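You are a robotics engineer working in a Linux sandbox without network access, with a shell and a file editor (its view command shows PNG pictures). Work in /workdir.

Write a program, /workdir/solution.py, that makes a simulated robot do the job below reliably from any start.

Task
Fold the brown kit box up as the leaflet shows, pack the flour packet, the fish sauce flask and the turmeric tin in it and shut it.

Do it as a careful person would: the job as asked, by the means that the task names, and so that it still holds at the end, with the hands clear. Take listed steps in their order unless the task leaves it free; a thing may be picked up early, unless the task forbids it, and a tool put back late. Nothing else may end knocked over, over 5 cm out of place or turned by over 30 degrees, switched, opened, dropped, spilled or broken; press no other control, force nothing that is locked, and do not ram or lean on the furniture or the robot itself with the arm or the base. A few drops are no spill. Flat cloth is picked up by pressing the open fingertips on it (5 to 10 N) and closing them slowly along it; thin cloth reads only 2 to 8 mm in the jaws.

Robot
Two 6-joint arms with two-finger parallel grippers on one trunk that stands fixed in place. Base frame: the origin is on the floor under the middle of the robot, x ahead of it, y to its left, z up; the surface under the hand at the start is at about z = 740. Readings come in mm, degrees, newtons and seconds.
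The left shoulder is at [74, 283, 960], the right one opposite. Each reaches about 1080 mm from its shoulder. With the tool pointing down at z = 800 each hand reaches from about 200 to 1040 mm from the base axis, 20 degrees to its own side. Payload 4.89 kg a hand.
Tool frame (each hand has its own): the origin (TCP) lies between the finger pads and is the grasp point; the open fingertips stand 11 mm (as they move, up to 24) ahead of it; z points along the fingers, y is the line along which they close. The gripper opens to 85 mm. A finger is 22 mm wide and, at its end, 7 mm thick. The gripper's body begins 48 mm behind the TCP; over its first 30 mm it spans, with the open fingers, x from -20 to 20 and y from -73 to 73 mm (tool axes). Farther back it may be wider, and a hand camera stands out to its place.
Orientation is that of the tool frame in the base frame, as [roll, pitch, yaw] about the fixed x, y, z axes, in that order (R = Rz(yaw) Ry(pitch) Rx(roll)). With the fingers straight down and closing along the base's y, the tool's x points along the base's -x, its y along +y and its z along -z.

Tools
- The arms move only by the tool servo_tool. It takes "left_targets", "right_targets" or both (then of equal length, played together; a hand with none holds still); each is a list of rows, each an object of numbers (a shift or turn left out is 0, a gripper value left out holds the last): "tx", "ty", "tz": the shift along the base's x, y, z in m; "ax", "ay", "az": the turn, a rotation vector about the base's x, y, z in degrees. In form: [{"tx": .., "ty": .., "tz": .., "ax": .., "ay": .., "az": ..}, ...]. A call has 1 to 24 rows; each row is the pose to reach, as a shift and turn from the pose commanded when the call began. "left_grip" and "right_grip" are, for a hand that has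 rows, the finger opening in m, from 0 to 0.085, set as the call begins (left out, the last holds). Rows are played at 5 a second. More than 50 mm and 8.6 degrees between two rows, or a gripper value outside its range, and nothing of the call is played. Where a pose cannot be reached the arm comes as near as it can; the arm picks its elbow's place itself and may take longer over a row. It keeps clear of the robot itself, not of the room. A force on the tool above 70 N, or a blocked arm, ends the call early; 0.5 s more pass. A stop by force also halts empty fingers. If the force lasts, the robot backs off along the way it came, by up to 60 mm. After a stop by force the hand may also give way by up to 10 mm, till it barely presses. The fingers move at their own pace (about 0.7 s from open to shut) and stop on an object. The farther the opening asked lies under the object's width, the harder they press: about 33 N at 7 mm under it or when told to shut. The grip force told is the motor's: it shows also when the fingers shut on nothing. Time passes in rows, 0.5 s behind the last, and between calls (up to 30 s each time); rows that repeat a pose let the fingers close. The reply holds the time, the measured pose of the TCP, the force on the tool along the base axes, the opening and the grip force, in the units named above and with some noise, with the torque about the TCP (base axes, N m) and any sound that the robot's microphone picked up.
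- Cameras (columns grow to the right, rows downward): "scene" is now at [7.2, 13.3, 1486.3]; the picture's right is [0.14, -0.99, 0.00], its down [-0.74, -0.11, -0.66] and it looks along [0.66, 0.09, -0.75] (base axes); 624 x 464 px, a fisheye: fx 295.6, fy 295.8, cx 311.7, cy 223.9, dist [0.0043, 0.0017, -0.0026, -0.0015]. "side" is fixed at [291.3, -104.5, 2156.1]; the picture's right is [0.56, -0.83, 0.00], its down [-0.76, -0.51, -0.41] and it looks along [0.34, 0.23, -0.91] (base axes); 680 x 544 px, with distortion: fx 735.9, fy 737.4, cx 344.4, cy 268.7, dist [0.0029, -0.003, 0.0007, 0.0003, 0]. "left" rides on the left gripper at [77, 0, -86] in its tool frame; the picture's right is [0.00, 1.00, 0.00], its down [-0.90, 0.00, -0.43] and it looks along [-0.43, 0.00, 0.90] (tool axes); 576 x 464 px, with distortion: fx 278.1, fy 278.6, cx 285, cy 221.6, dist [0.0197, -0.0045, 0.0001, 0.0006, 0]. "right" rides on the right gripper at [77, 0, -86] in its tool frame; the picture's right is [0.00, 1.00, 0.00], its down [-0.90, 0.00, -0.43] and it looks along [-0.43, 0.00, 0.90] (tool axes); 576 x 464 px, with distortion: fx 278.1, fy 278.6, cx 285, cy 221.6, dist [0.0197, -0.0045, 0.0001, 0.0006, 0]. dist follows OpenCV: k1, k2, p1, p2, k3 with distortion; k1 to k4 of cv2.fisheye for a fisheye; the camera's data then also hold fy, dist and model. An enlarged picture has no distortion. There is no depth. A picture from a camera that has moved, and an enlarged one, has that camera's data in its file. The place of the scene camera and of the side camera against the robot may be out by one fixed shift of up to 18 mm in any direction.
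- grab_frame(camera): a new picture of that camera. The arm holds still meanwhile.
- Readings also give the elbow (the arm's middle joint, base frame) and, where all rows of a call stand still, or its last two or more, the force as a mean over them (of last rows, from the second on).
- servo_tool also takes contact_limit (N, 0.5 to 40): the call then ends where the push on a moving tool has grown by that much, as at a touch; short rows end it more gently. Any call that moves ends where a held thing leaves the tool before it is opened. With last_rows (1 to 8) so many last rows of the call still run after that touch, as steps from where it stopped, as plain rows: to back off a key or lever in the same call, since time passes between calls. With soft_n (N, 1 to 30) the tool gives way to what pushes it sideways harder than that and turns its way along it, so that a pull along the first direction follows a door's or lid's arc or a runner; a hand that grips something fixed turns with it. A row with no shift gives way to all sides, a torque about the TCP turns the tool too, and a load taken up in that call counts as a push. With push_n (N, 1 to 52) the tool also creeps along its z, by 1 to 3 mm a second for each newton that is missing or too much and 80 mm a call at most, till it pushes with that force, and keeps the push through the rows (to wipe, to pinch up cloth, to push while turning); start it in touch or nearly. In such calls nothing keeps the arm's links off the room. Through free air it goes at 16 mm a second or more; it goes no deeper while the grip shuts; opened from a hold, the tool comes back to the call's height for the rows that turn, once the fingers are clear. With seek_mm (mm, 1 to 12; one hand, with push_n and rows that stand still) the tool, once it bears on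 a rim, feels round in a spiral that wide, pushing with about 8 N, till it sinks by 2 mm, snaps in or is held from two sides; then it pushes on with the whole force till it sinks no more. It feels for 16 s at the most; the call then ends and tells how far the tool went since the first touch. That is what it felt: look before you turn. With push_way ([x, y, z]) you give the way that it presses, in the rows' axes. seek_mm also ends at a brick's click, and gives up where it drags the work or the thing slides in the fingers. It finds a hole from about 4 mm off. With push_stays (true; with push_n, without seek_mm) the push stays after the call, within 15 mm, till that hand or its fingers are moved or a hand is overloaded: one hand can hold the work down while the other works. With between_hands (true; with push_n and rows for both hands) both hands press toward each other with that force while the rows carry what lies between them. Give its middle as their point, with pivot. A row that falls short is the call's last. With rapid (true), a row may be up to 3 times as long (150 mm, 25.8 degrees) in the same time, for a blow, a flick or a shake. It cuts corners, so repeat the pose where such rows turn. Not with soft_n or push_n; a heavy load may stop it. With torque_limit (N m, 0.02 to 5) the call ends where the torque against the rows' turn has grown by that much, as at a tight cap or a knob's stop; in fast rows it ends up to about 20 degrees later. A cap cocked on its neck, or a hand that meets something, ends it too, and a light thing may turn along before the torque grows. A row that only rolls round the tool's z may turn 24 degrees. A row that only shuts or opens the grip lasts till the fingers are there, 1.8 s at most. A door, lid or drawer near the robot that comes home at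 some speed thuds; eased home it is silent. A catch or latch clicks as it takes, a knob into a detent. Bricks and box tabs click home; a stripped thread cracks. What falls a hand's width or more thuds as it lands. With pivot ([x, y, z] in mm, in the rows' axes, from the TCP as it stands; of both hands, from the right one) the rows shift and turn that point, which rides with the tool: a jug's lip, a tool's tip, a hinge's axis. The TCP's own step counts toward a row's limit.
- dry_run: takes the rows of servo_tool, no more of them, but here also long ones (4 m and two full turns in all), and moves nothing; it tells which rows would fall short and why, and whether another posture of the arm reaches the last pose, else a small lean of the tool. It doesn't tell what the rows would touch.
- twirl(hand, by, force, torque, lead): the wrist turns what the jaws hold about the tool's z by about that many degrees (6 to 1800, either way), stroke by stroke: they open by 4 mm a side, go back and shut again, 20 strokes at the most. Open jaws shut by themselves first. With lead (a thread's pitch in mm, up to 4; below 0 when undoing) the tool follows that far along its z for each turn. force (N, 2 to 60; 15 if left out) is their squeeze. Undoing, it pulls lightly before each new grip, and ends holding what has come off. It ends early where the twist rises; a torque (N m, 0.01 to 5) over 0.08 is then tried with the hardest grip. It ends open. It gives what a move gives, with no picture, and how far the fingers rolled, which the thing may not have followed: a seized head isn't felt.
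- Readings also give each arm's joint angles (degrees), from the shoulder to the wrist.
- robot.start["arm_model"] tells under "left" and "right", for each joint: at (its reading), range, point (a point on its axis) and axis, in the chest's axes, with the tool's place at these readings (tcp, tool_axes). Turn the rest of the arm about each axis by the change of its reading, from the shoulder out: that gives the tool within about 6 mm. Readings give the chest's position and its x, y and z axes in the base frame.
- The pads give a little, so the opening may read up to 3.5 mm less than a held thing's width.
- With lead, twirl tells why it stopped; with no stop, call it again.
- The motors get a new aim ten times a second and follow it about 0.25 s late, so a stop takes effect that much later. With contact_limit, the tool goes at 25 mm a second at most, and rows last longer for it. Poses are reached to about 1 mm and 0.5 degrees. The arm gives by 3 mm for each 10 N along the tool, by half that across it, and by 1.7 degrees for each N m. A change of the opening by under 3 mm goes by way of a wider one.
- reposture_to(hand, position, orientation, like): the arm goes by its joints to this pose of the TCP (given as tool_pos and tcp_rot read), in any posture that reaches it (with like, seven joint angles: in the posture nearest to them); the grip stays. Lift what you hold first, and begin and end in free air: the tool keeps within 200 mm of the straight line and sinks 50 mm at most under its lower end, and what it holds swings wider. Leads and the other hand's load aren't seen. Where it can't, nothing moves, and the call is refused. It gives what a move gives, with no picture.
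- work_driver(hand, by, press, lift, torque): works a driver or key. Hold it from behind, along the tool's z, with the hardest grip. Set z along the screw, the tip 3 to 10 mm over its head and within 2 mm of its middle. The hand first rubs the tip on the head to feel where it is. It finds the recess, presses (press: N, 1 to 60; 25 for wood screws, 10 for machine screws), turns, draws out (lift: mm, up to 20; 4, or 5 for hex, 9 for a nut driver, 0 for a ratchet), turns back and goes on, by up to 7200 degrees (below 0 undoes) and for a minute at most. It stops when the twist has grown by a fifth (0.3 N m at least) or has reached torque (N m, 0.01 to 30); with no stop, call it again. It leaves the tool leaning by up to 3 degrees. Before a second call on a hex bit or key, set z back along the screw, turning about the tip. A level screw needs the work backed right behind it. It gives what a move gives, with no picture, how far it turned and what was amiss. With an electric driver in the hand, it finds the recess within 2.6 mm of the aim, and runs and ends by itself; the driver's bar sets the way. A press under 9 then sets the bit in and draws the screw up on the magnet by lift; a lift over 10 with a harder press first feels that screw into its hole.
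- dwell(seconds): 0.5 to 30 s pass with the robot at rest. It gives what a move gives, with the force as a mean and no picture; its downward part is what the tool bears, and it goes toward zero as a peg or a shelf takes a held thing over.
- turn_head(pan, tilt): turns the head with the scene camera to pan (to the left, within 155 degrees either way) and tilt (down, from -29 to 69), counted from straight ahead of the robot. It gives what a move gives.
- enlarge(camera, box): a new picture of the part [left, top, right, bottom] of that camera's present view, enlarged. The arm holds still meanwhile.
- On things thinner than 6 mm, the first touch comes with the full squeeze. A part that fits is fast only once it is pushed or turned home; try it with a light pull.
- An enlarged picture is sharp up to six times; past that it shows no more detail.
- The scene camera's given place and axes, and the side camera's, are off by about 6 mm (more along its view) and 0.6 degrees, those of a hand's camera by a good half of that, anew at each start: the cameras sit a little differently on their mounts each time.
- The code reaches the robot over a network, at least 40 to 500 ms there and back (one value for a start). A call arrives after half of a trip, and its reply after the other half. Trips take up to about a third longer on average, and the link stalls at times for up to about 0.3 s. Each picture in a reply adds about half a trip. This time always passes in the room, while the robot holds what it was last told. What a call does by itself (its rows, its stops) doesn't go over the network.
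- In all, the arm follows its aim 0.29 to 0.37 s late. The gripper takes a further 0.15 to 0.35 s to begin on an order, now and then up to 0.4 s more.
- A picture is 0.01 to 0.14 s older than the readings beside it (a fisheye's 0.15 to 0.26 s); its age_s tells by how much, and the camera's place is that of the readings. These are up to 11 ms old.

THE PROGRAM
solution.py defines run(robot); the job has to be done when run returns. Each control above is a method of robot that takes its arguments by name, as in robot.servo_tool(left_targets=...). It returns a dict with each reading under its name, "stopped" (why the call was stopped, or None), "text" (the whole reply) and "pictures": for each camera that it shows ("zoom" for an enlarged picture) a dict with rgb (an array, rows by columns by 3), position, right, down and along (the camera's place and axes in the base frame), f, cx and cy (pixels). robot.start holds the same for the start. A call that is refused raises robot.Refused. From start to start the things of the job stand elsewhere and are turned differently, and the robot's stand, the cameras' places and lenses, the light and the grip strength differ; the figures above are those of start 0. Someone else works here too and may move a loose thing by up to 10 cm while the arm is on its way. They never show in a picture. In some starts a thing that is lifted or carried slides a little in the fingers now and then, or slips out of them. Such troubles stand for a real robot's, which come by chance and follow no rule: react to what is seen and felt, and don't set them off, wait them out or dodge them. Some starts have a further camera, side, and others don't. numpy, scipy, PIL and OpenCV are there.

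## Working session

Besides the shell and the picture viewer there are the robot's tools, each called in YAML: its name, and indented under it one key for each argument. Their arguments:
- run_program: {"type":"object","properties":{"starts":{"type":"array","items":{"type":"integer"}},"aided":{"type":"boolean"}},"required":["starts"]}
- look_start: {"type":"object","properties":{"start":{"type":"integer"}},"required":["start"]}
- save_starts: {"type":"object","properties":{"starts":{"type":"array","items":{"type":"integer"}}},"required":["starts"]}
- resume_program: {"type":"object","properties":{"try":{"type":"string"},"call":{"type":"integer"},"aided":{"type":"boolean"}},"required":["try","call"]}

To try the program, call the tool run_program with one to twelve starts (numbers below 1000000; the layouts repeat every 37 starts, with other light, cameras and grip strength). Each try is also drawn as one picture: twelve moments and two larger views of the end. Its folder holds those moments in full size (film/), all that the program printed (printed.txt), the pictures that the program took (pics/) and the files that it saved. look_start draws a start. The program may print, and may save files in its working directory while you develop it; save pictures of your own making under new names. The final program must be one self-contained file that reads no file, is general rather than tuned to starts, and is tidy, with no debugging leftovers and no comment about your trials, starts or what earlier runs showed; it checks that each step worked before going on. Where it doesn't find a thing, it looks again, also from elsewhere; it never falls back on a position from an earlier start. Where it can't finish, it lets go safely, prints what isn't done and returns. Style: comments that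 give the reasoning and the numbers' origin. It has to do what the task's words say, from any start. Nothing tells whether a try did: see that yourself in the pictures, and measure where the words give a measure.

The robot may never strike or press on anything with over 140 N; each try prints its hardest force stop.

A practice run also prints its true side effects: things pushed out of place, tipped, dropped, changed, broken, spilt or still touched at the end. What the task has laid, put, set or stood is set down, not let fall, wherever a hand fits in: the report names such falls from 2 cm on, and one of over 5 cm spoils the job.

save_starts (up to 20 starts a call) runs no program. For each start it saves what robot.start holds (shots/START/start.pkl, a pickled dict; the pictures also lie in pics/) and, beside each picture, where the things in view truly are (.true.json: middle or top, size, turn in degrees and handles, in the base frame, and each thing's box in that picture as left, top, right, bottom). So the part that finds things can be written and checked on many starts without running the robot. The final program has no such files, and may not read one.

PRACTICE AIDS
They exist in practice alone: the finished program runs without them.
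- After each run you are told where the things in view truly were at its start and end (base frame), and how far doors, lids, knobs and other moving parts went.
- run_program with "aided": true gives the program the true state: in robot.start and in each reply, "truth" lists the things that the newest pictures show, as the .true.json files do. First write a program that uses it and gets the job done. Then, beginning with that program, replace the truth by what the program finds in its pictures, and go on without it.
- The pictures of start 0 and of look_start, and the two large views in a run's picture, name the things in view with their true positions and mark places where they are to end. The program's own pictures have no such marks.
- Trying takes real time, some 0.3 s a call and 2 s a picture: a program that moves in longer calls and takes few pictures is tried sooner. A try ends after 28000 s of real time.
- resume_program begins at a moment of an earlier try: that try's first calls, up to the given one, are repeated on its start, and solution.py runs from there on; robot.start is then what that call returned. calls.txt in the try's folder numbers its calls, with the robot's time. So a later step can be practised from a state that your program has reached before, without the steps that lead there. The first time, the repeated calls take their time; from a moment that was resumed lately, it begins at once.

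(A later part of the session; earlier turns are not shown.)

```bash
cd /workdir; ls; cat exp/lib.py
```

```text
L
__pycache__
exp
last
mk
pics
rep
runs
shots
solution.py
start0
tools
import numpy as np, cv2, pickle, time
from scipy.spatial.transform import Rotation as Rot
A=np.array
LOG=open('log.txt','w')
REP=open('replies.txt','w')
def log(*a):
    print(*a,file=LOG,flush=True)
def unit(v): v=A(v,float); return v/np.linalg.norm(v)
def rot(axis,deg): return Rot.from_rotvec(unit(axis)*np.radians(deg)).as_matrix()
X,Y,Z=np.eye(3)
def frame(z,x):
    z=unit(z); x=A(x,float); x=unit(x-z*(x@z)); return np.column_stack([x,np.cross(z,x),z])
def tiplen(w): return 11+np.sqrt(57.5**2-(37-(85-w)/2)**2)-44
def project(p,P):
    d=A(P,float)-p['position']; z=d@p['along']; x=d@p['right']/z; y=d@p['down']/z
    if p.get('model')=='fisheye':
        r=np.hypot(x,y)+1e-9; t=np.arctan(r); k=p['dist']; g=t*(1+k[0]*t**2+k[1]*t**4+k[2]*t**6+k[3]*t**8)/r; x,y=x*g,y*g
    elif 'dist' in p:
        k1,k2,p1,p2,k3=p['dist']; r2=x*x+y*y; g=1+k1*r2+k2*r2*r2+k3*r2**3
        x,y=x*g+2*p1*x*y+p2*(r2+2*x*x),y*g+p1*(r2+2*y*y)+2*p2*x*y
    return np.stack([p['f']*x+p['cx'],p.get('fy',p['f'])*y+p['cy']],-1)
class Bot:
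    """poses are (tip point, R) in the box frame; tip = TCP + z*self.tl[h]"""
    def __init__(s,robot):
        s.r=robot; s.last=robot.start; s.cmd={}; s.w={}; s.shots=[]; s.T={}
        s.o=A([0,0,740.]); s.B=np.eye(3); s.cams=dict(robot.start.get('pictures',{}))
        for h in('left','right'): s.sync(h); s.w[h]=min(85,max(0,s.last[h+'_gripper_width']))
        s.note(robot.start)
    def note(s,r):
        for t in r.get('truth') or []: s.T[t['name'].replace('brown kit box','').strip() or 'box']=t
    def setbox(s,c=None,yaw=None):
        if c is None: c=s.T['box']['centre']; yaw=s.T['box']['yaw']
        s.o=A([c[0],c[1],740.]); s.B=rot(Z,yaw)
    def meas(s,h): return A(s.last[h+'_tool_pos'],float),Rot.from_euler('xyz',s.last[h+'_tcp_rot'],degrees=True).as_matrix()
    def sync(s,h): s.cmd[h]=s.meas(h)
    def tobox(s,h,pr):
        p,R=pr; return s.B.T@(p+R[:,2]*tiplen(s.w[h])-s.o),s.B.T@R
    def pose(s,h): return s.tobox(h,s.cmd[h])
    def tip(s,h): return s.tobox(h,s.meas(h))[0]
    def force(s,h): return s.B.T@A(s.last[h+'_force'])
    def go(s,left=None,right=None,step=25,turn=7,grip={},hold=0,tag=None,**kw):
        paths={h:p for h,p in(('left',left),('right',right)) if p is not None}
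        for h in grip: s.w[h]=grip[h]
        seq={}
        for h,P in paths.items():
            cur=s.cmd[h]; L=[cur]
            for q in P:
                p,R=q if len(q)==2 else (q,s.B.T@L[-1][1])
                R=s.B@R; L.append((s.o+s.B@A(p,float)-R[:,2]*tiplen(s.w[h]),R))
            seq[h]=L
        n=max(len(L) for L in seq.values())
        for L in seq.values(): L+= [L[-1]]*(n-len(L))
        rows={h:[] for h in seq}
        for i in range(n-1):
            rv={h:Rot.from_matrix(L[i+1][1]@L[i][1].T).as_rotvec() for h,L in seq.items()}
            k=max(1,*[int(np.ceil(max(np.linalg.norm(L[i+1][0]-L[i][0])/step,np.degrees(np.linalg.norm(rv[h]))/turn)-1e-6)) for h,L in seq.items()])
            for h,L in seq.items():
                tl=tiplen(s.w[h]); a=L[i][0]+L[i][1][:,2]*tl; b=L[i+1][0]+L[i+1][1][:,2]*tl
                for j in range(1,k+1):
                    R=Rot.from_rotvec(rv[h]*j/k).as_matrix()@L[i][1]; rows[h].append((a+(b-a)*j/k-R[:,2]*tl,R))
        for h in rows: rows[h]+=[(rows[h] or [s.cmd[h]])[-1]]*hold
        N=len(next(iter(rows.values())))
        for a in range(0,N,24):
            args=dict(kw)
            for h in rows:
                p0,R0=s.cmd[h]; out=[]
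                for p,R in rows[h][a:a+24]:
                    t=(p-p0)/1000; v=Rot.from_matrix(R@R0.T).as_rotvec(degrees=True)
                    out.append(dict(zip(('tx','ty','tz','ax','ay','az'),map(float,[*t,*v]))))
                args[h+'_targets']=out
                if h in grip and a==0: args[h+'_grip']=grip[h]/1000
            s.last=s.r.servo_tool(**args); s.ncall=getattr(s,'ncall',0)+1
            print(s.last['text'],'\n',file=REP,flush=True)
            extra=[l for l in s.last['text'].split('\n') if not l.startswith(('time','left_','right_','chest','head','left joints allow','right joints allow'))]
            extra=[l for l in extra if l!=s.last['stopped']]
            if extra or s.last['stopped']: log('   >>',(s.last['stopped'] or '').replace('the force on the tool changed by as much as was asked; the commanded pose now lies on the row\'s line, as far along as the tool got','touch'),extra or '')
            for h in rows: s.cmd[h]=rows[h][a:a+24][-1]
            if s.last['stopped'] or 'push_n' in kw or 'soft_n' in kw:
                for h in rows: s.sync(h)
                if s.last['stopped']: break
        if 'left the tool' in (s.last['stopped'] or ''): return s.go(**{h:[s.tobox(h,rows[h][-1])] for h in rows},step=step,turn=turn,tag=tag,**kw)
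        if tag: s.show(tag,list(paths))
        for h in paths:
            if np.linalg.norm(s.tip(h)-s.pose(h)[0])>20: s.show('OFF'); s.snap(label='OFF',half=400); raise RuntimeError('off')
        return s.last['stopped']
    def show(s,tag,hs=('left','right')):
        log(tag,'t',s.last['time'],*[f"{h[0]} tip{s.tip(h).round(1)} err{(s.tip(h)-s.pose(h)[0]).round(1)} F{s.force(h).round(1)} w{s.last[h+'_gripper_width']}" for h in hs])
    def snap(s,cam='scene',at=(0,0,40),half=170,label='',names=None,keep=True):
        if type(s.r).__name__=='Sim' and cam not in('left','right'):
            P=s.o+s.B@A(at,float); r={'truth':s.r.truth()}; im=s.r.view(P,P+s.B@A({'scene':(0,-700,750),'side':(500,-500,500)}.get(cam,cam),float),half)
        elif cam in('left','right') : 
            r=s.r.grab_frame(camera=cam); im=r['pictures'][cam]['rgb']
        else:
            if not isinstance(cam,str): cam='scene'
            if cam not in s.cams: s.cams[cam]=s.r.grab_frame(camera=cam)['pictures'][cam]
            p=s.cams[cam]; P=s.o+s.B@A(at,float); c=project(p,P); hw=half*p['f']/np.linalg.norm(P-p['position'])
            r=s.r.enlarge(camera=cam,box=[int(c[0]-hw),int(c[1]-hw*.75),int(c[0]+hw),int(c[1]+hw*.75)]); im=r['pictures']['zoom']['rgb']
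        s.note(r); tr=r.get('truth') or []
        ang={t['name'][14:]:t['now'] for t in tr if 'now' in t}
        short=lambda n:''.join(w[0] if i<len(n.split())-1 else w[:4] for i,w in enumerate(n.split()))
        b=s.T.get('box')
        log('  snap',len(s.shots),label,{short(k):v for k,v in sorted(ang.items()) if abs(v)>0.6},'box',b and (b['centre'],b['yaw'],b['tilt']))
        if keep:
            im=cv2.resize(im,(520,390),interpolation=cv2.INTER_AREA); cv2.putText(im,f'{len(s.shots)} {label}',(5,20),0,0.6,(255,255,0),2); s.shots.append(im); s.sheet()
        return ang
    def mark(s,name):
        log('=====',name,'t',s.last['time'])
        if type(s.r).__name__=='Sim': s.r.save(name,(s.cmd,s.w,s.o,s.B))
    def back(s,name):
        s.cmd,s.w,s.o,s.B=s.r.load(name); s.last=s.r.start; s.note(s.last)
    def sheet(s):
        for k in range(0,len(s.shots),9):
            L=s.shots[k:k+9]; L=L+[0*L[0]]*(-len(L)%3)
            cv2.imwrite(f'sheet{k//9}.jpg',np.vstack([np.hstack(L[i:i+3]) for i in range(0,len(L),3)])[:,:,::-1])
np.set_printoptions(suppress=True)
```

```bash
cd /workdir; cat exp/p.py; cat exp/e6.py; cat mk last rep
```

```text
DN=[0.,0.,-1.]
def lean(R,u,deg):
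    "lean the hand's body toward the level direction u"
    return rot(np.cross(Z,u),deg)@R
CAMF=frame(-Z,-Y); CAMR=frame(-Z,X); CAML=frame(-Z,-X)
TIPV=A([(x,s*y,z) for x in(-11,11) for s in(1,-1) for y,z in((3,0),(7,-1.7))],float)
def against(P,n,R):
    "closed fingertip touching the point P from the direction opposite to n"
    n=unit(n); return (A(P,float)-n*(TIPV@(R.T@n)).max(),R)
def press(b,h,p,R,w,n,tag=None,via=True):
    P,_=against((p[0],p[1],3.),-Z,R)
    b.go(**{h:([(P+Z*50,R)] if via else [])+[(P+Z*5,R)]},grip={h:w},step=40)
    b.go(**{h:[P-Z*6]},contact_limit=3,step=2)
    b.go(**{h:[b.pose(h)]},push_n=n,push_way=DN,push_stays=True,hold=7,tag=tag)
def lift(b,h,dz):
    b.sync(h); b.go(**{h:[b.pose(h)[0]+Z*dz]},step=30); b.sync(h)
def drag(b,h,v,n=20):
    b.go(**{h:[b.pose(h)[0]+v]},push_n=n,push_way=DN,push_stays=True,step=6,hold=1,tag='drag')
def wallpt(H,u,a,r,s=0):
    "point on the outer face of a panel hinged at H, lying along u when flat, folded up by a; and the way to push"
    a=np.radians(a); e=u*np.cos(a)+Z*np.sin(a); n=Z*np.cos(a)-u*np.sin(a)
    return A(H,float)+e*r-n*1.5,n
def rebox(b,label='',**k):
    b.snap(label=label,**k); b.setbox()
def to_edge(b,dy):
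    R=lean(CAMF,-Y,15)
    b.go(left=[((0,0,150),R)],step=45)
    press(b,'left',(0,10),R,60,15,'hold'); drag(b,'left',Y*dy,15)
    lift(b,'left',30); rebox(b,'edge',keep=False)
def back_wall(b):
    RL=lean(CAMF,-Y,30); R0=lean(CAML,X,60); R1=rot(Z,32)@lean(CAML,X,52)
    b.go(left=[against((20,-115,12),-Z,lean(CAMF,-Y,15))],right=[((170,272,120),R0),(130,272,20)],grip={'right':0},step=40)
    b.go(left=[b.pose('left')[0]-Z*19],step=3); b.snap(label='seesaw',half=300,at=(0,80,30))
    b.go(right=[(110,272,14),(45,272,14)],step=15)
    b.go(left=[b.pose('left')[0]+Z*25],step=4); rebox(b,'rest',half=300,at=(0,80,30))
    press(b,'left',(20,-30),RL,60,30,'hold'); rebox(b,'held',keep=False)
    H=(50,56.5,1.5)
    P=lambda a,r,R:against(*wallpt(H,Y,a,r),R)
    mix=lambda t:Rot.from_rotvec(Rot.from_matrix(R1@R0.T).as_rotvec()*t).as_matrix()@R0
    b.go(right=[P(a,215,mix(np.clip((a-20)/60,0,1))) for a in range(10,101,10)],step=25,tag='up'); 
    b.go(right=[P(102,55,R1)],step=25,tag='slide'); 
    b.go(right=[P(a,55,R1) for a in range(105,141,5)],step=8,tag='top'); b.snap(label='top',half=220,at=(0,0,60))
    b.go(right=[P(a,55,R1) for a in range(130,59,-10)]+[(190,130,70)],step=12); b.snap(label='rel',half=220,at=(0,0,60),keep=False)
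def front_wall(b):
    RL=lean(CAMF,-X,0); R0=lean(CAMF,-Y,36); R1=lean(lean(CAMF,-Y,30),X,30)
    lift(b,'left',30); b.go(right=[(270,0,130),((170,-165,80),R0),(50,-160,20)],step=45); rebox(b,keep=False)
    press(b,'left',(-15,15),RL,60,25,'hold')
    H=(50,-56.5,1.5); P=lambda a,r=56:against(*wallpt(H,-Y,a,r),mix(R0,R1,(a-50)/50))
    b.go(right=[P(-22,100),P(-25,66)]+[P(a,np.interp(a,[0,60],[62,56])) for a in range(-10,121,10)],step=12,tag='a120'); b.snap(label='a120',half=220,at=(0,0,60))
    b.go(right=[P(a) for a in range(110,49,-10)]+[(120,-140,70)],step=12)
    lift(b,'left',110); b.go(right=[(250,-120,100)],step=40); rebox(b,label='rel',half=220,at=(0,0,60),keep=False)
def mix(R0,R1,t): return Rot.from_rotvec(Rot.from_matrix(R1@R0.T).as_rotvec()*np.clip(t,0,1)).as_matrix()@R0
SG={'left':-1,'right':1}; OTHER={'left':'right','right':'left'}
def outw(h): return frame(-Z,X*SG[h])
def inw(h): return frame(-Z,-X*SG[h])
def pinch_front(b,h):
    s=SG[h]; R=lean(outw(h),X*s,25); P=A([40*s,-58,44]); up=-R[:,2]
    b.go(**{h:[(P+up*80-Y*8,R)]},grip={h:75},step=40); b.go(**{h:[P-Y*8+up*10]},step=25)
    b.go(**{h:[P]},grip={h:0},hold=5)
    b.go(**{h:[b.pose(h)]},push_n=12,push_way=DN,push_stays=True,hold=5,tag='pinch'); rebox(b,'pinched',half=220,at=(0,0,60),keep=False)
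def unpinch(b,h):
    b.go(**{h:[b.pose(h)]},grip={h:75},hold=5); p,R=b.pose(h)
    b.go(**{h:[p-R[:,2]*70,(260*SG[h],-80,130)]},step=40)
def ear(b,h,f,end=168):
    "f=-1 front, +1 back"
    s=SG[h]; H=A([90*s,56.5*f,0]); R0=rot(Z,6*s*f)@lean(inw(h),X*s,60); R1=rot(Z,-25*s*f)@lean(inw(h),X*s,50)
    def P(a):
        r=np.interp(a,[-45,0,30,100],[56,42,40,30])
        t=np.radians(a); e=X*s*np.cos(t)-Y*f*np.sin(t); n=-X*s*np.sin(t)-Y*f*np.cos(t); R=mix(R0,R1,(a-40)/110)
        p,_=against(H+e*r-n*1.5,n,R); p[2]=6.5-(TIPV@R[2]).min(); return p,R
    p,R=P(-45)
    b.go(**{h:[(p+X*s*110+Z*50,R)]},grip={h:0},step=40); b.go(**{h:[p+X*s*50+Z*8,p]},step=25)
    b.go(**{h:[P(a) for a in list(range(-30,end-5,15))+[end]]},step=10,hold=1,tag='swept'); b.snap(label='swept',half=200,at=(40*s,0,40))
    b.go(**{h:[P(a) for a in range(end-15,55,-15)]+[P(60)[0]+X*s*70+Z*25]},step=14); b.snap(label='rel',half=200,at=(40*s,0,40),keep=False)
def ears(b,h):
    ear(b,h,1); ear(b,h,-1)
def side_up(b,h):
    s=SG[h]; o=OTHER[h]; R0=lean(CAMF,X*s,38); H=A([93.5*s,-10,1.5])
    P=lambda a,r=136:against(*wallpt(H,X*s,a,r),mix(R0,CAMF,(a-50)/45))
    b.sync(o); p0,Ro=b.pose(o); T=rot(Y,-7*s)@rot(X,15); C=A([-90*s,-56,0])
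    b.go(**{h:[((290*s,-10,100),R0),(275*s,-10,12)],o:[(C+T@(p0-C)+Z*22,T@Ro)]},step=30); b.snap(label='lifted',half=280,at=(60*s,0,40))
    b.go(**{h:[(228*s,-10,12)]},step=15)
    b.go(**{h:[P(15)],o:[(p0+Z*3,Ro)]},step=8)
    b.go(**{o:[b.pose(o)]},push_n=12,push_way=DN,push_stays=True,hold=5,tag='down'); rebox(b,keep=False)
    b.go(**{h:[P(a) for a in range(20,91,10)]},step=20,hold=1,tag='a90'); b.snap(label='side',half=220,at=(40*s,0,60))
def roll(b,h):
    s=SG[h]; R=CAMF; w=60
    B=lambda x,z:(A([(x+w/2)*s,0,z]),R)   # inner finger's pad corner
    arc=lambda cx,cz,r,a,dx=0,dz=0:B(cx+r*np.cos(np.radians(a))+dx,cz+r*np.sin(np.radians(a))+dz)
    b.go(**{h:[B(108,134)]},grip={h:w},hold=3)
    for A0,A1 in((100,130),(140,160)):
        b.go(**{h:[arc(90,77,58,a,8*np.sin(np.radians(a))+1,-2*np.cos(np.radians(a))) for a in range(A0,A1+1,10)]},step=12,tag=f'r{A1}'); b.snap(label=f'r{A1}',half=180,at=(40*s,0,60))
    b.go(**{h:[B(38,80),B(38,40)]},step=10,tag='down'); b.snap(label='down',half=180,at=(40*s,0,60))
    for w in(46,32,20,4):
        b.go(**{h:[(A([(96-max(w,10)/2)*s,0,40]),R)]},grip={h:w},hold=2,tag=f'w{w}'); b.snap(label=f'w{w}',half=180,at=(40*s,0,60),keep=w==4)
    b.go(**{h:[b.pose(h)]},push_n=15,push_way=DN,hold=8,tag='pressed'); b.snap(label='pressed',half=180,at=(40*s,0,60),keep=False)
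    b.go(**{h:[b.pose(h)]},grip={h:40},hold=4); b.go(**{h:[b.pose(h)[0]+Z*110,(260*s,-60,150)]},step=30); b.snap(label='rolled',half=180,at=(40*s,0,60))
def run(robot):
    b=Bot(robot); b.setbox()
    to_edge(b,-70); back_wall(b); b.mark('back'); front_wall(b); b.mark('front')
    pinch_front(b,'left'); ears(b,'right'); b.mark('ears'); side_up(b,'right'); b.mark('side'); roll(b,'right'); b.mark('roll')
#!/bin/sh
cat /workdir/exp/lib.py "$@" > /workdir/solution.py && python3 /workdir/tools/mock.py 2>&1 | tail -5
#!/bin/sh
d=$(ls -d /workdir/runs/* | tail -1); rm -f /workdir/L; ln -s $d /workdir/L; echo $d; cat $d/log.txt
#!/bin/sh
cat /workdir/exp/lib.py "$@" > /tmp/rep_sol.py && python3 /workdir/tools/replica.py ${START:-0} /tmp/rep_sol.py 2>&1 | tail -5; cat /tmp/rep/log.txt
```

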